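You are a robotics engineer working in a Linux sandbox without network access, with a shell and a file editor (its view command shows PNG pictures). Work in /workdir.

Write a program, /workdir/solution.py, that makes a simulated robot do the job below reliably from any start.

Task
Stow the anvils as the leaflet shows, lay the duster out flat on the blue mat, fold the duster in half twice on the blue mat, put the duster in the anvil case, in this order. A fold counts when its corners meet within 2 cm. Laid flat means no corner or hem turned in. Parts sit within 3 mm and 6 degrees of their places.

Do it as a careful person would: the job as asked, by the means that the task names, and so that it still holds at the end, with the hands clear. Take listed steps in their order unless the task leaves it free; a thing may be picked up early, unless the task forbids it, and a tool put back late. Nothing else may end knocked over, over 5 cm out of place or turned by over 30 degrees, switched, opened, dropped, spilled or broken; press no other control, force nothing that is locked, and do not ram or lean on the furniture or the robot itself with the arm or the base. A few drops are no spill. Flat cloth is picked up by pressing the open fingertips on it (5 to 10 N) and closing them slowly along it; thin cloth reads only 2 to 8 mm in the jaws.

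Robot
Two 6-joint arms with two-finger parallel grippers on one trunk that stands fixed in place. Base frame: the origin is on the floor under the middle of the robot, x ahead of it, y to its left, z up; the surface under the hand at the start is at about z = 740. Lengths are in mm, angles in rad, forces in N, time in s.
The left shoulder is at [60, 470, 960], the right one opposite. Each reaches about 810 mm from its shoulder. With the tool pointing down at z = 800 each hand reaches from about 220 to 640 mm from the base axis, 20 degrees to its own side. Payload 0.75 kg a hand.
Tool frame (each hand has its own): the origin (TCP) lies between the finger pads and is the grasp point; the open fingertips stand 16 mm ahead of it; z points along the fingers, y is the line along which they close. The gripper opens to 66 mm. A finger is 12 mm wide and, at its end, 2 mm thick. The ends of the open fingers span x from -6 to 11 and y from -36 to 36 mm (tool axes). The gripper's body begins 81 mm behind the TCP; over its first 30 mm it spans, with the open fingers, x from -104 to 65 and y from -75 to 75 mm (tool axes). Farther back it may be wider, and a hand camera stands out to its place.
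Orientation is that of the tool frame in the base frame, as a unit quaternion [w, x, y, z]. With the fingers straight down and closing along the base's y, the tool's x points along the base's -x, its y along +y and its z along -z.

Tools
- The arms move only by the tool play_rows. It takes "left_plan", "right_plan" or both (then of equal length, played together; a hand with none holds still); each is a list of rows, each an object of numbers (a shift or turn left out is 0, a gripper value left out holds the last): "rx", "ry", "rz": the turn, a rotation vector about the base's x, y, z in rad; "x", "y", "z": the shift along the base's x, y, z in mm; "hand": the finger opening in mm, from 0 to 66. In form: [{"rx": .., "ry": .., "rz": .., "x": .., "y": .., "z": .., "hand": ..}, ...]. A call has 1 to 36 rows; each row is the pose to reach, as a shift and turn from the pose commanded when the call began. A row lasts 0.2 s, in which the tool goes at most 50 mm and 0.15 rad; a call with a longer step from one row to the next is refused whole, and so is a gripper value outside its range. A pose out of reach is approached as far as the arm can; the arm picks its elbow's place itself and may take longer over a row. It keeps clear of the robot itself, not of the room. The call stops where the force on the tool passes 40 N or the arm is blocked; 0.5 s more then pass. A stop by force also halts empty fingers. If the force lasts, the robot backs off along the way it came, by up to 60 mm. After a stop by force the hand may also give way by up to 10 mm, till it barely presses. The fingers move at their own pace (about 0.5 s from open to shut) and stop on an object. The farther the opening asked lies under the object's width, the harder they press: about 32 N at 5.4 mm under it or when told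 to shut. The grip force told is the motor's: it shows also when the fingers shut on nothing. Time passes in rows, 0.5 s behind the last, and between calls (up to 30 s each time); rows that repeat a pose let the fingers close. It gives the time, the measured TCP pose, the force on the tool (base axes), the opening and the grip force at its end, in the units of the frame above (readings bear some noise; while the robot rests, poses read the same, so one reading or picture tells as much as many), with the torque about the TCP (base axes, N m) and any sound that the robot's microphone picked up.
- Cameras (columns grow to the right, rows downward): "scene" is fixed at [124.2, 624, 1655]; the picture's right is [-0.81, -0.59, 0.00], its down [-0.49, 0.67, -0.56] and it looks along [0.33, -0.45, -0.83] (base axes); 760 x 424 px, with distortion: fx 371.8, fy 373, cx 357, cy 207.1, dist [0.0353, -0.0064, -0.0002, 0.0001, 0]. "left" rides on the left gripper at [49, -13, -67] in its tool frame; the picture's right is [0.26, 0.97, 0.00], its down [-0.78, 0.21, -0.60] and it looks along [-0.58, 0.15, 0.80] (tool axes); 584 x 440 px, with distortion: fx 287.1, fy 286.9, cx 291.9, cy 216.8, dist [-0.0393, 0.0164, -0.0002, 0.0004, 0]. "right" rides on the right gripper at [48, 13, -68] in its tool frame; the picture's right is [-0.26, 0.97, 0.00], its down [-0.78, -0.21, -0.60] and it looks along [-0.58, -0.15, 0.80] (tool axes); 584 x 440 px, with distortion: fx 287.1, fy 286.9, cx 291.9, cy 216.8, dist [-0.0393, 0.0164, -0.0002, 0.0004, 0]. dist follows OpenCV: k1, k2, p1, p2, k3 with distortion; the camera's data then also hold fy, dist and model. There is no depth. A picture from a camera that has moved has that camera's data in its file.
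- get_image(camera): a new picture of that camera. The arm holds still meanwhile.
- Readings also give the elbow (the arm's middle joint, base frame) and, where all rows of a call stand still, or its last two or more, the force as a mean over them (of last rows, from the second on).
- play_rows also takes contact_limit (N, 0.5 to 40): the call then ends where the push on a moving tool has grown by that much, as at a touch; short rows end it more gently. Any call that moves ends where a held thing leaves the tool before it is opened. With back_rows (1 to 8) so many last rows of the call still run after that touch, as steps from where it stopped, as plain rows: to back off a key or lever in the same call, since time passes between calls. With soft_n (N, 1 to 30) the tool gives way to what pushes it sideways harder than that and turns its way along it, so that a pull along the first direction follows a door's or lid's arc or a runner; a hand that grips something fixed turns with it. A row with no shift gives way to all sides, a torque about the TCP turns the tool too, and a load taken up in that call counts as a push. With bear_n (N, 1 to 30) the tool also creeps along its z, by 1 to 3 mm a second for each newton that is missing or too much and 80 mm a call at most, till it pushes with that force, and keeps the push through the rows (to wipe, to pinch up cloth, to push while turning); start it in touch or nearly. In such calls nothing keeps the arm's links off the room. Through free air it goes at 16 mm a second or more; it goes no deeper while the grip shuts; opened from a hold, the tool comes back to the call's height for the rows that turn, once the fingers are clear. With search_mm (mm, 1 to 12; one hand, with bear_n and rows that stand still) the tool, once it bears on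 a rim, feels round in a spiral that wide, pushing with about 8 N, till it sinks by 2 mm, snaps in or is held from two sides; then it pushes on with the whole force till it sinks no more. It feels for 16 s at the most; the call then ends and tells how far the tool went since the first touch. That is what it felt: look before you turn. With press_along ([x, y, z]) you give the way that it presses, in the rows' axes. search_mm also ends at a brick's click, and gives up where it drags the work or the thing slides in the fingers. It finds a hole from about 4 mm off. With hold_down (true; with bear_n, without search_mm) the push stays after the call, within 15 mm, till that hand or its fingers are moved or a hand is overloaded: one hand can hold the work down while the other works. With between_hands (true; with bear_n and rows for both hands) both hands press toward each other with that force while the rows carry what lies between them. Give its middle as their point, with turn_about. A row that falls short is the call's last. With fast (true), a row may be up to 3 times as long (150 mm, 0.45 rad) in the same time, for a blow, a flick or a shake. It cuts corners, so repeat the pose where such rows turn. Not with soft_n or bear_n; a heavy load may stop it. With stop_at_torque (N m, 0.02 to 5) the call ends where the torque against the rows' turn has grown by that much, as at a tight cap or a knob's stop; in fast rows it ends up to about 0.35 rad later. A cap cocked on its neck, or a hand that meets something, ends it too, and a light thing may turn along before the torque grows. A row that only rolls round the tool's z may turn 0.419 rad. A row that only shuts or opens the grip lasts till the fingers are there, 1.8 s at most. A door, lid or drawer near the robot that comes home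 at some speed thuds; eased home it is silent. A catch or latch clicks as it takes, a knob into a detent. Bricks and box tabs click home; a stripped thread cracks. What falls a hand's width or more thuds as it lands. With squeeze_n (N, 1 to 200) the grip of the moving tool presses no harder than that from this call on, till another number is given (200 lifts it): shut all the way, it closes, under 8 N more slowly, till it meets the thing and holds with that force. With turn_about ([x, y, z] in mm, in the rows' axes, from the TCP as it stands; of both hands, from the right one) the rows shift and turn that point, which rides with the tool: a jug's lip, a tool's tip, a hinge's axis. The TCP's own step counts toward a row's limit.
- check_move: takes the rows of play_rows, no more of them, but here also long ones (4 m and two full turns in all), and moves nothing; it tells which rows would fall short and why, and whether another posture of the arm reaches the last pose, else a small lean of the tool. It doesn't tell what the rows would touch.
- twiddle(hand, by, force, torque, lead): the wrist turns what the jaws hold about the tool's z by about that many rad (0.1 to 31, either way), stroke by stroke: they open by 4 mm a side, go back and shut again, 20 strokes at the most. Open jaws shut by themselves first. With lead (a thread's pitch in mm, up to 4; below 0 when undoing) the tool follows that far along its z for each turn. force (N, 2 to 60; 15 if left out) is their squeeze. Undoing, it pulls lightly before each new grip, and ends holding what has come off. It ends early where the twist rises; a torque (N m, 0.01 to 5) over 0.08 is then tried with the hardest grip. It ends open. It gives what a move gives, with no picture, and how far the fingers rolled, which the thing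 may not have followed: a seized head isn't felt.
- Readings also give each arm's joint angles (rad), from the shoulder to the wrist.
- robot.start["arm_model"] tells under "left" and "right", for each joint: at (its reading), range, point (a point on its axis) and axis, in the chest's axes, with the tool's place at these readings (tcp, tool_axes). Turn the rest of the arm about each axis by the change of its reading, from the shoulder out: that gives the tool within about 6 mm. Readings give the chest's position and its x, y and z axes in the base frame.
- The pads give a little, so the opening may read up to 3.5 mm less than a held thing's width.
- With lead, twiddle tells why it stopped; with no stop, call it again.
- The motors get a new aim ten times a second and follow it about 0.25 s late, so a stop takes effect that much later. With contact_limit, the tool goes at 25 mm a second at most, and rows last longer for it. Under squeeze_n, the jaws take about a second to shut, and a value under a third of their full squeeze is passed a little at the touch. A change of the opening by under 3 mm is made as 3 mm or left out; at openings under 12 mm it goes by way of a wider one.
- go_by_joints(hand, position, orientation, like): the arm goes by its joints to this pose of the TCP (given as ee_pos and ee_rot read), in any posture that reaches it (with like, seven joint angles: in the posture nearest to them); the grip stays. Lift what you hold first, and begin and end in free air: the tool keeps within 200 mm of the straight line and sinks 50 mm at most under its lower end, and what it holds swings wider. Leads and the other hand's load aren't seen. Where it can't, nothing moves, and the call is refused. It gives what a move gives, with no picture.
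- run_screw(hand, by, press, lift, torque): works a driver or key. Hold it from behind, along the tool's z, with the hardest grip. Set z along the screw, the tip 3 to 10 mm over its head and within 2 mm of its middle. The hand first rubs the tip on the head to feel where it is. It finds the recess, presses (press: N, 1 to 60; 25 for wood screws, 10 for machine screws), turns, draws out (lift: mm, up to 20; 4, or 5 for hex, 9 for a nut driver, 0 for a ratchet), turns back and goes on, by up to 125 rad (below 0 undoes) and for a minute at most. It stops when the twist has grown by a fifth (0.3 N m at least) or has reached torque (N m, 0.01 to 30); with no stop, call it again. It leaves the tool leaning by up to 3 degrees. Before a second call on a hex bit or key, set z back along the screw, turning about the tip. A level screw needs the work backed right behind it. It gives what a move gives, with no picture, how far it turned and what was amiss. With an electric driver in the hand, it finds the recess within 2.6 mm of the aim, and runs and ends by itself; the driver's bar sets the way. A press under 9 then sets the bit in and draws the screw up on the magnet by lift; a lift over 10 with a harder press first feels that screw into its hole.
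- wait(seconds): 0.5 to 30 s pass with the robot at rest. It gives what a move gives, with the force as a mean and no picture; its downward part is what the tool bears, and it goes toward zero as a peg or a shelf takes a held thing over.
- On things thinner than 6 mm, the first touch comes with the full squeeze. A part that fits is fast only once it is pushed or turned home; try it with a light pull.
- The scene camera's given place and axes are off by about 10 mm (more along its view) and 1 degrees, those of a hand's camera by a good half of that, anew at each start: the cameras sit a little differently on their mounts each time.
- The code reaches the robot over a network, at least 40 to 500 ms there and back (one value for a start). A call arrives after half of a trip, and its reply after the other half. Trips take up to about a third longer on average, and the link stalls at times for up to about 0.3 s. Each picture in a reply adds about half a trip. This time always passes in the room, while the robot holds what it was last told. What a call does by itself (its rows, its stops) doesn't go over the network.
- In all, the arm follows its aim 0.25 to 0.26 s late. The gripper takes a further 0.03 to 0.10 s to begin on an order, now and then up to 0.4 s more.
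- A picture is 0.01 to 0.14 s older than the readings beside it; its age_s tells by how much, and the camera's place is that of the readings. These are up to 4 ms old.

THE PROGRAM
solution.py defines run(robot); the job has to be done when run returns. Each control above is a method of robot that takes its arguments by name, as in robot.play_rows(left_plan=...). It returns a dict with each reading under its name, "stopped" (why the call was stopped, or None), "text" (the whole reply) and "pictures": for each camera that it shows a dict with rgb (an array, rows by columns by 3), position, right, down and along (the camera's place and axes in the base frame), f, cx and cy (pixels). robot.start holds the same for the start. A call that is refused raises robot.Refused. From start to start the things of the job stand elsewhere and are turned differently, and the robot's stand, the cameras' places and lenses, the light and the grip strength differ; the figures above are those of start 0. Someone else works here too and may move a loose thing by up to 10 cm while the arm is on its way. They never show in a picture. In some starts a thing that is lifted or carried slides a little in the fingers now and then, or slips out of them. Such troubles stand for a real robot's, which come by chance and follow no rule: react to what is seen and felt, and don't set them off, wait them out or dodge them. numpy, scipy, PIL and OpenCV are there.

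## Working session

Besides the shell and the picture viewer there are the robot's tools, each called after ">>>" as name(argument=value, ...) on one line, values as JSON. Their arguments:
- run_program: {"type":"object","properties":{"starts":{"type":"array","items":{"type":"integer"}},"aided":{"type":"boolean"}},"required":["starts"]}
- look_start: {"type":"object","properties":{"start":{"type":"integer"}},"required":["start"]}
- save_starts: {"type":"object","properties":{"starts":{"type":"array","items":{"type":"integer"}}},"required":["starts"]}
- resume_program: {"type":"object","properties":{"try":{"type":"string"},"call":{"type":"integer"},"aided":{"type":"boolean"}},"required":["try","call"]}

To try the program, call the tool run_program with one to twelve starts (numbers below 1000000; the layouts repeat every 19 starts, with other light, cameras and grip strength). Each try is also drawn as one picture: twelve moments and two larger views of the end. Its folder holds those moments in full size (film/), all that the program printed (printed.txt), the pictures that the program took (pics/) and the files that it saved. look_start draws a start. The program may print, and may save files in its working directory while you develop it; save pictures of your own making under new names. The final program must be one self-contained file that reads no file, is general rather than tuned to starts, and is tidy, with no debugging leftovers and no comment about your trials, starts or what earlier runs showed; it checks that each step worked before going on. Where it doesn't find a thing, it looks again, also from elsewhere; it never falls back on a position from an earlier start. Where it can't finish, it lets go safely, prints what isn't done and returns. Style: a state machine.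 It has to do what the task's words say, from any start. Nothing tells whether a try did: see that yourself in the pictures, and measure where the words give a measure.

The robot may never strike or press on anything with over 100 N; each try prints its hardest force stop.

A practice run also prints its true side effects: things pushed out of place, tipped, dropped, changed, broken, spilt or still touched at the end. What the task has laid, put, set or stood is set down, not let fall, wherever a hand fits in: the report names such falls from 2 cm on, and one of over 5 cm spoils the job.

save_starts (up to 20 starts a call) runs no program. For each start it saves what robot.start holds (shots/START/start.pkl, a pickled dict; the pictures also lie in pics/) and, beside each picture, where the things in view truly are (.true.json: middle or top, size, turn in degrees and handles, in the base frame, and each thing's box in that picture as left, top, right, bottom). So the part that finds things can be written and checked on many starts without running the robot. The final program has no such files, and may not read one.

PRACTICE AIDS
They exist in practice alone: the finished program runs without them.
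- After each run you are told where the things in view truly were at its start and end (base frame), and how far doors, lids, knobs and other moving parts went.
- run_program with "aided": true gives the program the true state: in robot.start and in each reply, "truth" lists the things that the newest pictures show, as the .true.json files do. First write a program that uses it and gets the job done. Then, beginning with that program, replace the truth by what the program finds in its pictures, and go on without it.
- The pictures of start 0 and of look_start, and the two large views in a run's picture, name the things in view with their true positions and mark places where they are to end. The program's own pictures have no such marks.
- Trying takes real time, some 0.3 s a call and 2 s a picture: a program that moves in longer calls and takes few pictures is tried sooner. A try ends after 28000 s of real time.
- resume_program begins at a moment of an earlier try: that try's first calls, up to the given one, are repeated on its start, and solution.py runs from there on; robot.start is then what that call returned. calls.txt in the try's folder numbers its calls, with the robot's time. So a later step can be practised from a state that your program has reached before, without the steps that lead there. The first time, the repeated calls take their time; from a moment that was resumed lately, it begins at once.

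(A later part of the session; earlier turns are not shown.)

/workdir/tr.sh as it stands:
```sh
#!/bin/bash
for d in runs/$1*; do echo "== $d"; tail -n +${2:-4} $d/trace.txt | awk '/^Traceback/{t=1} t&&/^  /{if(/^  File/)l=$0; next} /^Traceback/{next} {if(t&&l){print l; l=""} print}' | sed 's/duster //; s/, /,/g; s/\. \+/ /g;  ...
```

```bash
        path = (0, 5, 28), shift + UP * 30, shift + (0, 40, 8)
        self.rig.carry(holds, *(moved(holds, np.array(by)) for by in path), step=10)
        self.release(56)

    def check_flat(self):
        corners, place = self.survey(), self.place()
        slack = 1 + self.tows / 4
        if length(place[:2] - self.goal[:2]) > 11 * slack or abs(place[2]) > 4 * DEG * slack:
            return self.tow_duster
        hems = length(corners - np.roll(corners, 1, axis=0))
        if hems.min() < CLOTH - 8:
            return self.smooth_duster
        return self.fold_once

    def tow_duster(self):
        self.tows += 1
        place, (far, near) = self.place(), self.outline.corners()[:2]

        def on_mat(point):
            return to_own(self.places.mat, point)[1] + MAT_HALF

        lead, tail = (far, near) if on_mat(far) > max(on_mat(near), 16) else (near, far)
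        along = level(tail - lead)
        # A hem crosses the mat's edge without catching only at a slant.
        lack = 23 * DEG + np.sign(along[0]) * place[2]
        if on_mat(lead) < 16:
            shift = (50 - on_mat(lead)) * ((0, 1, 0) + along * 0.8 * np.clip(lack / 0.5, 0, 1))
            self.lift_onto_mat(lead, along, shift)
        elif on_mat(tail) < 2 and lack > 5 * DEG:
            start = lead + 12 * along + np.clip(on_mat(lead) - 12, 8, 16) * toward(place[2] - np.pi / 2)
            shift = unit((0, 1, 0) + 0.25 * along) * lack * 300
            self.stroke(self.right, start, start + shift)
            shift *= 0.6
        else:
            arm, start, end = self.plan_tow(place)
            shift = end - start
            self.stroke(arm, start, end)
        self.middle = at_height(place + shift, MAT_TOP)
        return self.check_flat

    def smooth_duster(self):
        """Draw out the hem that a wrinkle shortens most."""
        corners, options = self.outline.corners(), []
        hems = length(corners - np.roll(corners, 1, axis=0))
        worst = int(hems.argmin())
        for one, other in ((worst, worst - 1), (worst - 1, worst)):
            start = corners[one] + 30 * unit(corners[one - 2] - corners[one])
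            end = start + level(corners[one] - corners[other]) * (CLOTH + 1 - hems[worst])
            for arm in (self.left, self.right):
                if arm.distance(end) < np.clip(arm.distance(start), 620, 700):
                    cost = length(corners[one] - corners[one - 2]) + 0.01 * arm.distance(start)
                    options.append((cost, arm, start, end))
        if not options:
            raise GiveUp("a wrinkle in the duster is out of reach")
        self.stroke(*min(options, key=lambda option: option[0])[1:], step=5)
        return self.check_flat

    # Folding it.

    def fold_once(self):
        far_left, near_left, near_right, far_right = self.outline.corners()
        near, far = (self.right, self.left) if self.goal[1] > 0 else (self.left, self.right)
        middle, across = fold_line([far_right, near_right], [far_left, near_left])
        along, middle = np.cross(across, UP), at_height(middle, MAT_TOP)
        holds = {far: pinch_hold(far, middle + 124 * along, across, 0.0)}
        tilt = np.clip(np.arccos(-holds[far][1][2, 2]) - 12 * DEG, 8 * DEG, 22 * DEG)
        holds[near] = pinch_hold(near, middle - 122 * along, across, 0.0, tilt)
        self.rig.reach(moved(holds, UP * 60), 36)
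        if not 8 < self.glance(far).depth(holds[far][0]) < 40:
            raise Hitch("the duster has moved")
        self.pinch(holds)
        self.drape(np.array([self.goal[0], 95 if self.goal[1] > 0 else -45, 0]), toward(np.pi / 2))
        self.stage = self.check_first_fold
        return self.stage

    def check_first_fold(self):
        self.survey(MAT_TOP + 2)
        return self.fold_twice

    def fold_twice(self):
        _, _, near, far = self.outline.corners()
        middle, across = at_height((near + far) / 2, MAT_TOP), level(far - near)
        along = np.cross(UP, across)
        hem, crease = self.outline.edge(middle, -along), self.outline.edge(middle, along)

        def holds():
            return {
                self.right: pinch_hold(self.right, hem + 9 * along, across, np.pi / 2, 22 * DEG),
                self.left: pinch_hold(self.left, crease - 13 * along + UP, across, np.pi / 2, -20 * DEG),
            }

        self.rig.reach(moved(holds(), UP * 40), 38)
        closer = self.glance(self.right).edge(hem, -along)
        if length(closer - hem) > 10:
            raise Hitch("the duster has moved")
        hem = closer
        self.pinch(holds())
        aside = min(np.clip((hem + crease)[1] / 2, -30, 30), self.places.mat[1] + MAT_HALF - 100)
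        self.drape(np.array([self.goal[0] - 100, aside, 0]), toward(np.pi))
        self.stage = self.check_second_fold
        return self.stage

    def check_second_fold(self):
        self.middle[1] = max(self.middle[1], -25)
        self.survey(MAT_TOP + 6, 190)
        return self.stow_duster

    # Putting it away.

    def stow_duster(self):
        """Gather the folded edge against one finger, so that the layers can't shift, and carry it."""
        arm, rig = self.left, self.rig
        inward = toward(self.outline.yaw())
        inner = at_height(self.outline.edge(self.middle, -inward) + 47 * inward, MAT_TOP + 6)
        _, axes = pinch_hold(arm, inner - 25 * inward, inward, -np.pi / 2, lean=0.11)

        def hold(point, axes, gap):
            return {arm: (point - axes[:, 1] * gap / 2, axes)}

        def slide_fingers(point, axes, gaps):
            rig.follow({arm: [arm.tip_pose(*hold(point, axes, max(gap, 4))[arm]) for gap in gaps]}, gaps)

        rig.reach(moved(hold(inner, axes, 50), UP * 50), 50)
        if not 35 < self.glance(arm, MAT_TOP + 8).depth(inner) < 60:
            raise Hitch("the duster has moved")
        rig.touch(hold(inner, axes, 50), 5.0)
        slide_fingers(inner, axes, [*range(45, 5, -5), 0, 0])
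        holds = hold(inner, axes, 4)
        self.take_hold(holds)

        axes = turn(UP * (self.places.case[2] - heading(inward))) @ axes
        sweep = ((36, 165), (40, 100), (-14, 48), (-49, 20), (-62, 10))
        points = [to_base(self.places.case, (x, 0, FELT_TOP + z)) for x, z in sweep]
        stages = [hold(point, axes, 4) for point in points]
        lifts = [moved(holds, inward * by + UP * z) for by, z in ((30, 70), (70, 140), (75, 165))]
        rig.carry(holds, *lifts, stages[0])
        rig.wait(1.0)
        self.check_hold()
        rig.carry(*stages, step=12)
        slide_fingers(points[-1], axes, [14, 20, 26, 32])
        self.holds, self.stage = {}, self.check_stowed
        rig.rise([arm], 90)
        return self.stage

    def check_stowed(self):
        self.middle = to_base(self.places.case, (-37, 0, FELT_TOP))
        self.survey(FELT_TOP + 6, 190)
        return self.then


E
cat > src/70_job.py <<'E'
# ---------------------------------------------------------------- the job


class Job:
    """The state machine. A state is a method that does one step and returns the next state."""

    MOST_VISITS, MOST_HITCHES = 24, 10

    def __init__(self, robot):
        self.robot, self.rig = robot, Rig(robot)
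        self.anvils = self.duster = self.part = None

    def get_bearings(self):
        """Find the mat and the case, and learn the arms' errors by looking at them."""
        rig, places = self.rig, self.rig.calibration
        views = {name: View(picture) for name, picture in self.robot.start["pictures"].items()}
        rig.white = {name: view.white for name, view in views.items()}
        for side in SIDES:
            places.fit_mount(side, views[side])
        mat = [(BLUE, MAT_TOP, -MAT_HALF, MAT_HALF, MAT_HALF)]
        case = [(FELT, FELT_TOP, -130, 56, 95), (WOOD, BLOCK_TOP, BLOCK_FRONT, CASE_BACK, CASE_HALF)]
        for name, parts in (("mat", mat), ("case", case)):
            place, _ = locate(views.values(), parts)
            if place is None:
                raise GiveUp(f"the {name} is nowhere to be seen")
            places.set_place(name, place)
        for side, arm in rig.arms.items():
            places.update(side, views[side])
        for arm in rig.arms.values():
            high = np.array([330, places.mat[1] / 2 + 230 * arm.sign, 1100])
            rig.take_aim(arm, arm.solve(high, tool_axes(-0.4 * arm.sign, -0.2)))
            rig.look(arm)
        for arm in reversed(rig.arms.values()):
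            low = np.array([450, places.mat[1] * 0.3 + 120 * arm.sign, 920])
            rig.go({arm: arm.solve(low, tool_axes(-0.1 * arm.sign, 0.15))})
            rig.look(arm)
            rig.park(rig.arms["right"])
        self.part = self.anvils = AnvilStates(rig, then=self.turn_to_duster)
        return self.anvils.find_anvil

    def turn_to_duster(self):
        self.part = self.duster = DusterStates(self.rig, then=None)
        return self.duster.check_flat

    def run(self):
        state, visits, hitches = self.get_bearings, Counter(), 0
        try:
            while state:
                visits[state] += 1
                if visits[state] > self.MOST_VISITS:
                    raise GiveUp(f"the step {state.__name__} doesn't succeed")
                try:
                    state = state()
                except (Hitch, self.robot.Refused) as hitch:
                    print(f"Hitch in {state.__name__}: {hitch}")
                    hitches += 1
                    if hitches > self.MOST_HITCHES or not self.part:
                        raise GiveUp(hitch) from hitch
                    state = self.part.let_go
        except GiveUp as reason:
            print(f"Stopped: {reason}.")
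        self.rig.park(*self.rig.arms.values())


def run(robot):
    Job(robot).run()
E
cat > dev/full.py <<'E'
# dev harness: logs truth around each state; never feeds it to the job
def print(*a): note('  [%d] PRINT' % REC.n(), *a)
def mine(p): return to_base(JOB.rig.calibration.mat, np.array(p, float) - [*REC.things['blue mat']['top'][:2], 0])
def tcorners(): return mine(REC.things['duster']['own_corners'])
def wrap_state(cls, name):
    f = getattr(cls, name)
    def g(self, *a, **k):
        n0 = REC.n()
        if name.startswith('check_') and cls is DusterStates:
            c = JOB.rig.calibration
            REC.extra['%s@%d' % (name, n0)] = dict(state=c.state.copy(), spread=c.spread.copy(), mounts=dict(c.mounts), holes=list(c.empty_holes), white=dict(JOB.rig.white), middle=self.middle.copy(), name=name,
                arms={s: dict(aim=x.aim, goal=x.goal.copy(), way=x.way.copy(), aim_known=x.aim_known) for s, x in c.arms.items()})
        r = f(self, *a, **k); out = []
        if name.startswith('check_') and cls is DusterStates:
            C = self.outline.corners(); out = ['hems', length(C - np.roll(C, 1, 0)).round(), 'diag', length(C[:2] - C[2:]).round(), 'area %.1f' % (self.outline.area / 1000), 'at', self.middle[:2].round(), '%.0f' % (self.outline.yaw() / DEG)]
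            if 'duster' in REC.things:
                T = tcorners(); REC.extra['truth:%s@%d' % (name, n0)] = (C, T)
                if name == 'check_flat': out += ['err %.0f' % length((C - T[[2, 3, 0, 1]])[:2, :2]).max(), 'top', REC.things['duster']['top_z']]
                elif name == 'check_first_fold': out += ['D-A', (T[0] - T[3])[:2].round(), 'C-B', (T[1] - T[2])[:2].round()]
                else: out += ['DCB-A', *(T[:3] - T[3]).round(), 'MAX %.0f' % cdist(T, T).max()]
        if out or name in VERBOSE: note('[%d-%d]' % (n0, REC.n()), name, *out, '' if out else getattr(r, '__name__', ''))
        if name == STOP and r != getattr(self, 'tow_duster', 0) and r != getattr(self, 'smooth_duster', 0): return None
        return r
    g.__name__ = name; setattr(cls, name, g)
VERBOSE = ('right_anvil', 'let_go', 'check_case', 'smooth_duster', 'lift_onto_mat')
STOP = globals().get('STOP'); SKIP = globals().get('SKIP')
for cls in (AnvilStates, DusterStates):
    for name in list(vars(cls)):
        if name.startswith('check_') and name not in ('check_hold', 'check_seats') or name in VERBOSE: wrap_state(cls, name)
_held = AnvilStates.look_at_held
def _held2(self):
    b = self.held; _held(self); a = self.held; t = REC.things.get(a.name + ' anvil'); c = REC.things.get('anvil case')
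    if t:
        w = a.carried(ORIGIN, self.arm.pose()); p = to_base(self.places.case, to_own([*c['centre'][:2], (c['yaw'] + 90) * DEG], t['centre']))
        e = w.place + w.axes[:, 2] * (t['size'][2] / 2 - 24) - p
        if a is b or abs(e).max() > 2.5 or abs(w.lean / DEG - t['tilt']) > 2.5 or t['tilt'] > 2: note('  [%d] held' % REC.n(), a.name, 'kept' if a is b else '', 'change', a.middle - b.middle, 'err', e, 'lean %.0f' % (w.lean / DEG), t['tilt'])
AnvilStates.look_at_held = _held2
def main(robot):
    global JOB
    R = globals().get('RESUME')
    if R:
        JOB = Job(type('X', (), {'start': R['start']})); JOB.robot = JOB.rig.robot = robot; rig = JOB.rig; c = rig.calibration
        c.state[:] = R['state']; c.spread = R['spread']; c.mounts = R['mounts']; c.empty_holes = R['holes']; rig.white = R['white']; rig.wait(0.5)
        for s, d in R['arms'].items():
            for k, v in d.items(): setattr(rig.arms[s], k, v)
        robot.keep(R['start']); robot.extra['start'] = R['start']
        def again():
            JOB.turn_to_duster(); d = JOB.duster; d.middle = R['middle']; d.stage = getattr(d, R['name']); d.tows = 3; return d.stage
        JOB.get_bearings = again
    else:
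        JOB = Job(robot)
        if SKIP: AnvilStates.find_anvil = lambda self: self.then
    JOB.run()
E
python - <<'E'
import sys; sys.path.insert(0,'/workdir/dev')
from ed import *
sub('/workdir/dev/rec.py',"            if 'other arm' in r['text']: raise GiveUp('arms meet')\n","",", ((82, -92, 0), (118, 95, 812))))","))","if v < 10}","if v < (0.5 if 'case' in key and JOB.duster is None else 10)}")
E
./mk.sh dev/full.py; python -c "
import ast;ast.parse(open('/workdir/solution.py').read())"; python -m pyflakes solution.py 2>&1 | head; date
```

```text
python3.13: No module named pyflakes
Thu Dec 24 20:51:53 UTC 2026
```

>>> run_program(starts=[0,5,7,3], aided=true)

```text
start 0: the program crashed; ended at 63 s after 41 calls; force stops 0; side effects: ac vee is still touched; ac vee does not stay where it was left; picture: runs/035_start0/film.png
truly, at the start (base frame, mm): flat anvil middle [343.0, 333.0, 760.0], turned -102.0 degrees; vee anvil middle [315.0, 492.0, 763.0], turned 25.0 degrees; ball anvil middle [454.0, 553.0, 765.0], turned -93.0 degrees; spot anvil middle [284.0, 243.0, 767.0], turned -85.0 degrees; duster middle [484.0, -240.0, 741.0], its own corners [[300.0, -336.0, 741.0], [569.0, -420.0, 742.0], [658.0, -151.0, 743.0], [390.0, -67.0, 743.0]], 100% lying open; blue mat top [485.0, 25.0, 742.0], turned -90.0 degrees; anvil case top [488.0, 345.0, 748.0], turned -90.0 degrees; anvil case middle [525.0, 345.0, 760.0], turned -90.0 degrees
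truly, at the end (base frame, mm): flat anvil middle [625.0, 420.0, 776.0], turned -98.0 degrees; vee anvil middle [624.0, 369.0, 814.0], turned 91.0 degrees; ball anvil middle [454.0, 553.0, 765.0], turned -93.0 degrees; spot anvil middle [284.0, 243.0, 767.0], turned -85.0 degrees; duster middle [484.0, -240.0, 741.0], its own corners [[300.0, -336.0, 741.0], [569.0, -420.0, 742.0], [658.0, -151.0, 743.0], [390.0, -67.0, 743.0]], 100% lying open; blue mat top [485.0, 25.0, 742.0], turned -90.0 degrees; anvil case middle [525.0, 345.0, 760.0], turned -90.0 degrees; leaflet middle [837.0, 259.0, 873.0], turned -90.0 degrees; brass test panel middle [697.0, 680.0, 810.0], turned -90.0 degrees; nickel anode middle [763.0, 655.0, 810.0], turned -90.0 degrees; red terminal nut middle [620.0, 695.0, 751.0], turned 90.0 degrees; nickel anode middle [763.0, 705.0, 810.0], turned -90.0 degrees; brass test panel middle [697.0, 730.0, 810.0], turned -90.0 degrees; end cap middle [560.0, 730.0, 749.0], turned 90.0 degrees; electrode stand middle [730.0, 730.0, 797.0], turned -90.0 degrees; black terminal nut middle [620.0, 755.0, 751.0], turned 90.0 degrees
Traceback (most recent call last):
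  File "solution.py", line 1873, in run
    try: main(REC)
         ~~~~^^^^^
  File "solution.py", line 1957, in main
    JOB.run()
    ~~~~~~~^^
  File "solution.py", line 1820, in run
    state = state()
  File "solution.py", line 1383, in insert_anvil
    self.look_at_held()
    ~~~~~~~~~~~~~~~~~^^
  File "solution.py", line 1940, in _held2
    if a is b or abs(e).max() > 2.5 or abs(w.lean / DEG - t['tilt']) > 2.5 or t['tilt'] > 2: note('  [%d] held' % REC.n(), a.name, 'kept' if a is b else '', 'change', a.middle - b.middle, 'err', e, 'lean %.0f' % (w.lean / DEG), t['tilt'])
                                                                                             ~~~~^^^^^^^^^^^^^^^^^^^^^^^^^^^^^^^^^^^^^^^^^^^^^^^^^^^^^^^^^^^^^^^^^^^^^^^^^^^^^^^^^^^^^^^^^^^^^^^^^^^^^^^^^^^^^^^^^^^^^^^^^^^^^^^^^^^^^^^^^^^^^
  File "solution.py", line 1839, in note
    def note(*a): print(*a, file=TRACE, flush=True)
                  ~~~~~^^^^^^^^^^^^^^^^^^^^^^^^^^^^
TypeError: print() got an unexpected keyword argument 'file'

During handling of the above exception, another exception occurred:

Traceback (most recent call last):
  File "solution.py", line 1874, in run
    except Exception: note(traceback.format_exc()); print(traceback.format_exc()[-40:])
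                      ~~~~^^^^^^^^^^^^^^^^^^^^^^^^
  File "solution.py", line 1839, in note
    def note(*a): print(*a, file=TRACE, flush=True)
                  ~~~~~^^^^^^^^^^^^^^^^^^^^^^^^^^^^
TypeError: print() got an unexpected keyword argument 'file'

start 5: the program crashed; ended at 134 s after 73 calls; force stops 0; side effects: ac spot is still touched; ac spot does not stay where it was left; picture: runs/035_start5/film.png
truly, at the start (base frame, mm): flat anvil middle [332.0, 171.0, 760.0], turned -62.0 degrees; vee anvil middle [402.0, 380.0, 763.0], turned 86.0 degrees; ball anvil middle [464.0, 398.0, 765.0], turned 91.0 degrees; spot anvil middle [292.0, 108.0, 767.0], turned -96.0 degrees; duster middle [427.0, -396.0, 741.0], its own corners [[284.0, -545.0, 741.0], [565.0, -539.0, 742.0], [565.0, -256.0, 743.0], [284.0, -261.0, 743.0]], 100% lying open; blue mat top [485.0, -125.0, 742.0], turned -90.0 degrees; anvil case top [488.0, 195.0, 748.0], turned -90.0 degrees; anvil case middle [525.0, 195.0, 760.0], turned -90.0 degrees; leaflet middle [801.0, 82.0, 873.0], turned -88.0 degrees
truly, at the end (base frame, mm): flat anvil middle [626.0, 270.0, 776.0], turned -81.0 degrees; vee anvil middle [625.0, 217.0, 779.0], turned 91.0 degrees; ball anvil middle [625.0, 167.0, 781.0], turned 94.0 degrees; spot anvil middle [624.0, 122.0, 817.0], turned -18.0 degrees; duster middle [427.0, -396.0, 741.0], its own corners [[284.0, -545.0, 741.0], [565.0, -539.0, 742.0], [565.0, -256.0, 743.0], [284.0, -261.0, 743.0]], 100% lying open; blue mat top [485.0, -125.0, 742.0], turned -90.0 degrees; anvil case top [488.0, 195.0, 748.0], turned -90.0 degrees; anvil case middle [525.0, 195.0, 760.0], turned -90.0 degrees; leaflet middle [801.0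, 82.0, 873.0], turned -88.0 degrees; nickel anode middle [763.0, 505.0, 810.0], turned -90.0 degrees; brass test panel middle [697.0, 530.0, 810.0], turned -90.0 degrees; red terminal nut middle [620.0, 545.0, 751.0], turned 90.0 degrees
Traceback (most recent call last):
  File "solution.py", line 1873, in run
    try: main(REC)
         ~~~~^^^^^
  File "solution.py", line 1957, in main
    JOB.run()
    ~~~~~~~^^
  File "solution.py", line 1820, in run
    state = state()
  File "solution.py", line 1383, in insert_anvil
    self.look_at_held()
    ~~~~~~~~~~~~~~~~~^^
  File "solution.py", line 1940, in _held2
    if a is b or abs(e).max() > 2.5 or abs(w.lean / DEG - t['tilt']) > 2.5 or t['tilt'] > 2: note('  [%d] held' % REC.n(), a.name, 'kept' if a is b else '', 'change', a.middle - b.middle, 'err', e, 'lean %.0f' % (w.lean / DEG), t['tilt'])
                                                                                             ~~~~^^^^^^^^^^^^^^^^^^^^^^^^^^^^^^^^^^^^^^^^^^^^^^^^^^^^^^^^^^^^^^^^^^^^^^^^^^^^^^^^^^^^^^^^^^^^^^^^^^^^^^^^^^^^^^^^^^^^^^^^^^^^^^^^^^^^^^^^^^^^^
  File "solution.py", line 1839, in note
    def note(*a): print(*a, file=TRACE, flush=True)
                  ~~~~~^^^^^^^^^^^^^^^^^^^^^^^^^^^^
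TypeError: print() got an unexpected keyword argument 'file'

During handling of the above exception, another exception occurred:

Traceback (most recent call last):
  File "solution.py", line 1874, in run
    except Exception: note(traceback.format_exc()); print(traceback.format_exc()[-40:])
                      ~~~~^^^^^^^^^^^^^^^^^^^^^^^^
  File "solution.py", line 1839, in note
    def note(*a): print(*a, file=TRACE, flush=True)
                  ~~~~~^^^^^^^^^^^^^^^^^^^^^^^^^^^^
TypeError: print() got an unexpected keyword argument 'file'

start 7: the program crashed; ended at 71 s after 41 calls; force stops 0; side effects: ac vee is still touched; ac vee does not stay where it was left; picture: runs/035_start7/film.png
truly, at the start (base frame, mm): flat anvil middle [291.0, 264.0, 760.0], turned -109.0 degrees; vee anvil middle [445.0, 455.0, 763.0], turned -130.0 degrees; ball anvil middle [340.0, 328.0, 765.0], turned 49.0 degrees; spot anvil middle [307.0, 194.0, 767.0], turned -101.0 degrees; duster middle [468.0, -336.0, 740.0], its own corners [[348.0, -487.0, 708.0], [625.0, -459.0, 742.0], [584.0, -179.0, 743.0], [306.0, -224.0, 743.0]], 100% lying open; blue mat top [485.0, -25.0, 742.0], turned -90.0 degrees; anvil case top [488.0, 295.0, 748.0], turned -90.0 degrees; anvil case middle [525.0, 295.0, 760.0], turned -90.0 degrees; red terminal nut middle [620.0, 645.0, 751.0], turned 90.0 degrees; brass test panel middle [697.0, 630.0, 810.0], turned -90.0 degrees; end cap middle [560.0, 680.0, 749.0], turned 90.0 degrees
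truly, at the end (base frame, mm): flat anvil middle [624.0, 370.0, 776.0], turned -60.0 degrees; vee anvil middle [625.0, 317.0, 814.0], turned -90.0 degrees; spot anvil middle [307.0, 194.0, 767.0], turned -101.0 degrees; duster middle [468.0, -336.0, 740.0], its own corners [[348.0, -487.0, 708.0], [625.0, -459.0, 742.0], [584.0, -179.0, 743.0], [306.0, -224.0, 743.0]], 100% lying open; blue mat top [485.0, -25.0, 742.0], turned -90.0 degrees; anvil case top [488.0, 295.0, 748.0], turned -90.0 degrees; anvil case middle [525.0, 295.0, 760.0], turned -90.0 degrees; leaflet middle [833.0, 222.0, 873.0], turned -75.0 degrees; brass test panel middle [697.0, 630.0, 810.0], turned -90.0 degrees; red terminal nut middle [620.0, 645.0, 751.0], turned 90.0 degrees; nickel anode middle [763.0, 655.0, 810.0], turned -90.0 degrees; end cap middle [560.0, 680.0, 749.0], turned 90.0 degrees; electrode stand middle [730.0, 680.0, 797.0], turned -90.0 degrees; black terminal nut middle [620.0, 705.0, 751.0], turned 90.0 degrees; nickel anode middle [763.0, 705.0, 810.0], turned -90.0 degrees; brass test panel middle [697.0, 730.0, 810.0], turned -90.0 degrees
Traceback (most recent call last):
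  File "solution.py", line 1873, in run
    try: main(REC)
         ~~~~^^^^^
  File "solution.py", line 1957, in main
    JOB.run()
    ~~~~~~~^^
  File "solution.py", line 1820, in run
    state = state()
  File "solution.py", line 1383, in insert_anvil
    self.look_at_held()
    ~~~~~~~~~~~~~~~~~^^
  File "solution.py", line 1940, in _held2
    if a is b or abs(e).max() > 2.5 or abs(w.lean / DEG - t['tilt']) > 2.5 or t['tilt'] > 2: note('  [%d] held' % REC.n(), a.name, 'kept' if a is b else '', 'change', a.middle - b.middle, 'err', e, 'lean %.0f' % (w.lean / DEG), t['tilt'])
                                                                                             ~~~~^^^^^^^^^^^^^^^^^^^^^^^^^^^^^^^^^^^^^^^^^^^^^^^^^^^^^^^^^^^^^^^^^^^^^^^^^^^^^^^^^^^^^^^^^^^^^^^^^^^^^^^^^^^^^^^^^^^^^^^^^^^^^^^^^^^^^^^^^^^^^
  File "solution.py", line 1839, in note
    def note(*a): print(*a, file=TRACE, flush=True)
                  ~~~~~^^^^^^^^^^^^^^^^^^^^^^^^^^^^
TypeError: print() got an unexpected keyword argument 'file'

During handling of the above exception, another exception occurred:

Traceback (most recent call last):
  File "solution.py", line 1874, in run
    except Exception: note(traceback.format_exc()); print(traceback.format_exc()[-40:])
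                      ~~~~^^^^^^^^^^^^^^^^^^^^^^^^
  File "solution.py", line 1839, in note
    def note(*a): print(*a, file=TRACE, flush=True)
                  ~~~~~^^^^^^^^^^^^^^^^^^^^^^^^^^^^
TypeError: print() got an unexpected keyword argument 'file'

start 3: the program crashed; ended at 71 s after 41 calls; force stops 0; side effects: ac vee is still touched; ac vee does not stay where it was left; picture: runs/035_start3/film.png
truly, at the start (base frame, mm): flat anvil middle [303.0, 350.0, 760.0], turned -96.0 degrees; vee anvil middle [337.0, 555.0, 763.0], turned -157.0 degrees; ball anvil middle [510.0, 568.0, 765.0], turned 74.0 degrees; spot anvil middle [321.0, 433.0, 767.0], turned -15.0 degrees; duster middle [546.0, -207.0, 741.0], its own corners [[472.0, -396.0, 723.0], [729.0, -286.0, 742.0], [618.0, -25.0, 743.0], [361.0, -139.0, 741.0]], 100% lying open; blue mat top [485.0, 75.0, 742.0], turned -90.0 degrees; anvil case top [488.0, 395.0, 748.0], turned -90.0 degrees; anvil case middle [525.0, 395.0, 760.0], turned -90.0 degrees
truly, at the end (base frame, mm): flat anvil middle [625.0, 470.0, 776.0], turned -97.0 degrees; vee anvil middle [624.0, 416.0, 815.0], turned -90.0 degrees; ball anvil middle [510.0, 568.0, 765.0], turned 74.0 degrees; spot anvil middle [321.0, 433.0, 767.0], turned -15.0 degrees; duster middle [546.0, -207.0, 741.0], its own corners [[472.0, -396.0, 723.0], [729.0, -286.0, 742.0], [618.0, -25.0, 743.0], [361.0, -139.0, 741.0]], 100% lying open; blue mat top [485.0, 75.0, 742.0], turned -90.0 degrees; anvil case top [488.0, 395.0, 748.0], turned -90.0 degrees; anvil case middle [525.0, 395.0, 760.0], turned -90.0 degrees; leaflet middle [821.0, 306.0, 873.0], turned -88.0 degrees; brass test panel middle [697.0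, 730.0, 810.0], turned -90.0 degrees; nickel anode middle [763.0, 705.0, 810.0], turned -90.0 degrees; red terminal nut middle [620.0, 745.0, 751.0], turned 90.0 degrees; nickel anode middle [763.0, 755.0, 810.0], turned -90.0 degrees; brass test panel middle [697.0, 780.0, 810.0], turned -90.0 degrees; electrode stand middle [730.0, 780.0, 797.0], turned -90.0 degrees; nickel anode middle [763.0, 805.0, 810.0], turned -90.0 degrees
Traceback (most recent call last):
  File "solution.py", line 1873, in run
    try: main(REC)
         ~~~~^^^^^
  File "solution.py", line 1957, in main
    JOB.run()
    ~~~~~~~^^
  File "solution.py", line 1820, in run
    state = state()
  File "solution.py", line 1383, in insert_anvil
    self.look_at_held()
    ~~~~~~~~~~~~~~~~~^^
  File "solution.py", line 1940, in _held2
    if a is b or abs(e).max() > 2.5 or abs(w.lean / DEG - t['tilt']) > 2.5 or t['tilt'] > 2: note('  [%d] held' % REC.n(), a.name, 'kept' if a is b else '', 'change', a.middle - b.middle, 'err', e, 'lean %.0f' % (w.lean / DEG), t['tilt'])
                                                                                             ~~~~^^^^^^^^^^^^^^^^^^^^^^^^^^^^^^^^^^^^^^^^^^^^^^^^^^^^^^^^^^^^^^^^^^^^^^^^^^^^^^^^^^^^^^^^^^^^^^^^^^^^^^^^^^^^^^^^^^^^^^^^^^^^^^^^^^^^^^^^^^^^^
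  File "solution.py", line 1839, in note
    def note(*a): print(*a, file=TRACE, flush=True)
                  ~~~~~^^^^^^^^^^^^^^^^^^^^^^^^^^^^
TypeError: print() got an unexpected keyword argument 'file'

During handling of the above exception, another exception occurred:

Traceback (most recent call last):
  File "solution.py", line 1874, in run
    except Exception: note(traceback.format_exc()); print(traceback.format_exc()[-40:])
                      ~~~~^^^^^^^^^^^^^^^^^^^^^^^^
  File "solution.py", line 1839, in note
    def note(*a): print(*a, file=TRACE, flush=True)
                  ~~~~~^^^^^^^^^^^^^^^^^^^^^^^^^^^^
TypeError: print() got an unexpected keyword argument 'file'
```

```bash
cd /workdir; ./tr.sh 035 1 170
```

```text
== runs/035_start0
== runs/035_start3
== runs/035_start5
== runs/035_start7
```

```bash
cd /workdir; ls; ls dev src runs | head -150; wc -l src/*.py; cat mk.sh; cat dev/rec.py; cat dev/full.py
```

```text
crop.py
dev
last.py
mk.sh
old
pics
runs
shots
show.py
solution.py
src
start0
tmp
top.py
tr.sh
zoom.py
dev:
a1.py
a2.py
adata.py
base0.py
c0.py
c2.py
c3.py
c4.py
c5.py
c6.py
c7.py
cl.py
e1.py
e10.py
e11.py
e12.py
e13.py
e14.py
e15.py
e16.py
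e17.py
e18.py
e2.py
e3.py
e4.py
e5.py
e6.py
e7.py
e8.py
e9.py
ed.py
full.py
kin.py
rec.py
res.py
setup.py
util.py

runs:
002_start0
003_start18
004_start1
004_start13
004_start8
006_start3
006_start6
007_start12
007_start13
007_start8
008_start0
008_start12
008_start13
008_start8
009_start0
009_start12
009_start13
009_start8
010_start0
010_start12
010_start13
010_start8
011_start0
011_start10
011_start12
011_start15
011_start16
011_start3
011_start5
011_start7
012_start0
012_start12
012_start13
012_start3
012_start7
012_start8
013_start0
013_start12
013_start13
013_start3
013_start7
013_start8
014_start0
014_start12
014_start13
014_start3
014_start7
014_start8
015_start0
015_start10
015_start12
015_start15
015_start16
015_start5
016_start0
016_start10
016_start16
016_start7
017_start0
017_start12
017_start13
017_start7
018_start0
018_start13
018_start7
019_start0
019_start12
019_start3
019_start7
020_start0
020_start12
020_start3
020_start7
021_start7
022_start7
023_start1
023_start13
023_start3
023_start8
024_start13
025_start13
026_start13
027_start1
027_start13
027_start3
028_start1
028_start17
028_start3
028_start8
029_start1
029_start17
029_start3
029_start8
030_start3
031_start1
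031_start11
031_start2
031_start4
032_start0
032_start11
032_start14
032_start5
033_start1
033_start10
033_start12
033_start13
033_start2
033_start3
033_start4
033_start6
  155 src/10_head.py
  267 src/20_view.py
   59 src/25_outline.py
  154 src/27_anvil.py
  288 src/30_arm.py
  195 src/40_rig.py
  308 src/50_anvilwork.py
  341 src/60_duster.py
   66 src/70_job.py
 1833 total
#!/bin/bash
cd /workdir; cat src/*.py dev/rec.py "$@" > solution.py


import pickle, time, traceback
np.set_printoptions(suppress=True, linewidth=200, precision=1)
TRACE = open('trace.txt', 'w')
def note(*a): print(*a, file=TRACE, flush=True)
class Recorder:
    def __init__(s, robot):
        s._r = robot; s.start = robot.start; s.Refused = robot.Refused; s.last = robot.start
        s.log = [('start', s.pack(robot.start), {})]; s.extra = {}; s.things = {}; s.keep(robot.start)
    def keep(s, r):
        for t in r.get('truth') or []: s.things[t['name']] = t
    def pack(s, r):
        r = dict(r)
        r['pictures'] = {c: {**p, 'rgb': cv2.imencode('.png', p['rgb'])[1]} for c, p in r.get('pictures', {}).items()}
        return r
    def __getattr__(s, name):
        def call(**kw):
            r = getattr(s._r, name)(**kw); s.last = r; s.keep(r)
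            s.log.append((name, s.pack(r), kw))
            odd = [l for l in r['text'].split('\n') if not l.startswith(('left_', 'right_', 'chest', 'clock', 'taken', 'stops so far')) and 'joints allow' not in l]
            if odd or r['stopped']: note('  [%d]' % (len(s.log) - 1), name, r['stopped'] or odd)
            return r
        return call
    def n(s): return len(s.log) - 1
    def save(s):
        pickle.dump(s.log, open('log.pkl', 'wb')); pickle.dump(s.extra, open('extra.pkl', 'wb'))
REC = None
_update = Calibration.update
def _update2(self, side, view, *a, **k):
    m = _update(self, side, view, *a, **k)
    REC.extra[REC.n()] = dict(side=side, place=view.place, axes=view.axes, tool=view.tool, white=view.white, gap=self.arms[side].gap, matched=m,
                              state=self.state.copy(), spread=self.spread.copy(), mounts=dict(self.mounts), joints=self.arms[side].joints.copy(), holes=list(self.empty_holes),
                              arms={s: dict(aim=a.aim, goal=a.goal.copy(), way=a.way.copy(), aim_known=a.aim_known) for s, a in self.arms.items()})
    return m
Calibration.update = _update2
def run(robot):
    global REC
    REC = Recorder(robot); t = time.time()
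    try: main(REC)
    except Exception: note(traceback.format_exc()); print(traceback.format_exc()[-40:])
    finally: REC.save()
def _box(x, y, z): return np.array(np.meshgrid(*[np.linspace(*v, 1 + int(np.ceil((v[1] - v[0]) / 14))) for v in (x, y, z)])).reshape(3, -1).T
def body(arm, q, gap):
    p, ax, pv, al = arm.true_chain(q); cy = -13 if arm.side == 'left' else 13
    own = [_box((-35, 35), (-52, 52), (-135, -78)), _box((-104, -35), (-22, 22), (-135, -96)), _box((33, 65), (cy - 16, cy + 16), (-92, -60)), _box((-30, 30), (-30, 30), (-215, -135))]
    own += [np.linspace((4, s * gap / 2, 16), (x, s * (gap / 2 + 42), -78), 8) for s in (-1, 1) for x in (-36, 15)]
    P = np.vstack(own) @ ax.T + p; F = np.vstack([np.linspace(pv[2], pv[4], 14), np.linspace(pv[1], pv[2], 8)[3:]])
    return np.vstack([P, F]), np.r_[np.zeros(len(P)), np.full(len(F), 36)]
def boxdist(P, lo, hi): return length(np.maximum(0, np.maximum(np.array(lo) - P, P - np.array(hi))))
def clearance(cal, Q, gaps):
    from scipy.spatial.distance import cdist
    B = {s: body(a, Q[s], gaps[s]) for s, a in cal.arms.items()}
    out = {'arms': (cdist(B['left'][0], B['right'][0]) - B['left'][1][:, None] - B['right'][1]).min()}
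    for s, (P, r) in B.items():
        out[s + ' platform'] = (boxdist(P, (-300, -700, 0), (200, 700, 830)) - r).min(); O = to_own(cal.case, P)
        out[s + ' case'] = min((boxdist(O, lo, hi) - r).min() for lo, hi in (((-138, -104, 0), (-130, 104, 776)), ((-138, -104, 0), (138, -96, 776)), ((-138, 96, 0), (138, 104, 776)), ((58, -104, 0), (138, 104, 780))))
        out[s + ' leaflet'] = (705 + 0.3 * (P[:, 2] - 740) - P[:, 0] - r).min()
    return out
_play = Rig.play
def _play2(self, paths, gaps=None, **k):
    worst = {}; n = len(next(iter(paths.values())))
    for i in range(n):
        Q = {s: paths[a][i] if a in paths else a.joints for s, a in self.arms.items()}
        G = {s: max(a.gap, np.max(gaps)) if a in paths and gaps is not None else a.gap for s, a in self.arms.items()}
        for key, v in clearance(self.calibration, Q, G).items(): worst[key] = min(v, worst.get(key, 999))
    bad = {key: round(v) for key, v in worst.items() if v < (0.5 if 'case' in key and JOB.duster is None else 10)}
    if bad and bad != getattr(self, 'bad', 0): note('  [%d] CLOSE' % (REC.n() + 1), bad)
    self.bad = bad
    return _play(self, paths, gaps, **k)
Rig.play = _play2
# dev harness: logs truth around each state; never feeds it to the job
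def print(*a): note('  [%d] PRINT' % REC.n(), *a)
def mine(p): return to_base(JOB.rig.calibration.mat, np.array(p, float) - [*REC.things['blue mat']['top'][:2], 0])
def tcorners(): return mine(REC.things['duster']['own_corners'])
def wrap_state(cls, name):
    f = getattr(cls, name)
    def g(self, *a, **k):
        n0 = REC.n()
        if name.startswith('check_') and cls is DusterStates:
            c = JOB.rig.calibration
            REC.extra['%s@%d' % (name, n0)] = dict(state=c.state.copy(), spread=c.spread.copy(), mounts=dict(c.mounts), holes=list(c.empty_holes), white=dict(JOB.rig.white), middle=self.middle.copy(), name=name,
                arms={s: dict(aim=x.aim, goal=x.goal.copy(), way=x.way.copy(), aim_known=x.aim_known) for s, x in c.arms.items()})
        r = f(self, *a, **k); out = []
        if name.startswith('check_') and cls is DusterStates:
            C = self.outline.corners(); out = ['hems', length(C - np.roll(C, 1, 0)).round(), 'diag', length(C[:2] - C[2:]).round(), 'area %.1f' % (self.outline.area / 1000), 'at', self.middle[:2].round(), '%.0f' % (self.outline.yaw() / DEG)]
            if 'duster' in REC.things:
                T = tcorners(); REC.extra['truth:%s@%d' % (name, n0)] = (C, T)
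                if name == 'check_flat': out += ['err %.0f' % length((C - T[[2, 3, 0, 1]])[:2, :2]).max(), 'top', REC.things['duster']['top_z']]
                elif name == 'check_first_fold': out += ['D-A', (T[0] - T[3])[:2].round(), 'C-B', (T[1] - T[2])[:2].round()]
                else: out += ['DCB-A', *(T[:3] - T[3]).round(), 'MAX %.0f' % cdist(T, T).max()]
        if out or name in VERBOSE: note('[%d-%d]' % (n0, REC.n()), name, *out, '' if out else getattr(r, '__name__', ''))
        if name == STOP and r != getattr(self, 'tow_duster', 0) and r != getattr(self, 'smooth_duster', 0): return None
        return r
    g.__name__ = name; setattr(cls, name, g)
VERBOSE = ('right_anvil', 'let_go', 'check_case', 'smooth_duster', 'lift_onto_mat')
STOP = globals().get('STOP'); SKIP = globals().get('SKIP')
for cls in (AnvilStates, DusterStates):
    for name in list(vars(cls)):
        if name.startswith('check_') and name not in ('check_hold', 'check_seats') or name in VERBOSE: wrap_state(cls, name)
_held = AnvilStates.look_at_held
def _held2(self):
    b = self.held; _held(self); a = self.held; t = REC.things.get(a.name + ' anvil'); c = REC.things.get('anvil case')
    if t:
        w = a.carried(ORIGIN, self.arm.pose()); p = to_base(self.places.case, to_own([*c['centre'][:2], (c['yaw'] + 90) * DEG], t['centre']))
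        e = w.place + w.axes[:, 2] * (t['size'][2] / 2 - 24) - p
        if a is b or abs(e).max() > 2.5 or abs(w.lean / DEG - t['tilt']) > 2.5 or t['tilt'] > 2: note('  [%d] held' % REC.n(), a.name, 'kept' if a is b else '', 'change', a.middle - b.middle, 'err', e, 'lean %.0f' % (w.lean / DEG), t['tilt'])
AnvilStates.look_at_held = _held2
def main(robot):
    global JOB
    R = globals().get('RESUME')
    if R:
        JOB = Job(type('X', (), {'start': R['start']})); JOB.robot = JOB.rig.robot = robot; rig = JOB.rig; c = rig.calibration
        c.state[:] = R['state']; c.spread = R['spread']; c.mounts = R['mounts']; c.empty_holes = R['holes']; rig.white = R['white']; rig.wait(0.5)
        for s, d in R['arms'].items():
            for k, v in d.items(): setattr(rig.arms[s], k, v)
        robot.keep(R['start']); robot.extra['start'] = R['start']
        def again():
            JOB.turn_to_duster(); d = JOB.duster; d.middle = R['middle']; d.stage = getattr(d, R['name']); d.tows = 3; return d.stage
        JOB.get_bearings = again
    else:
        JOB = Job(robot)
        if SKIP: AnvilStates.find_anvil = lambda self: self.then
    JOB.run()
```

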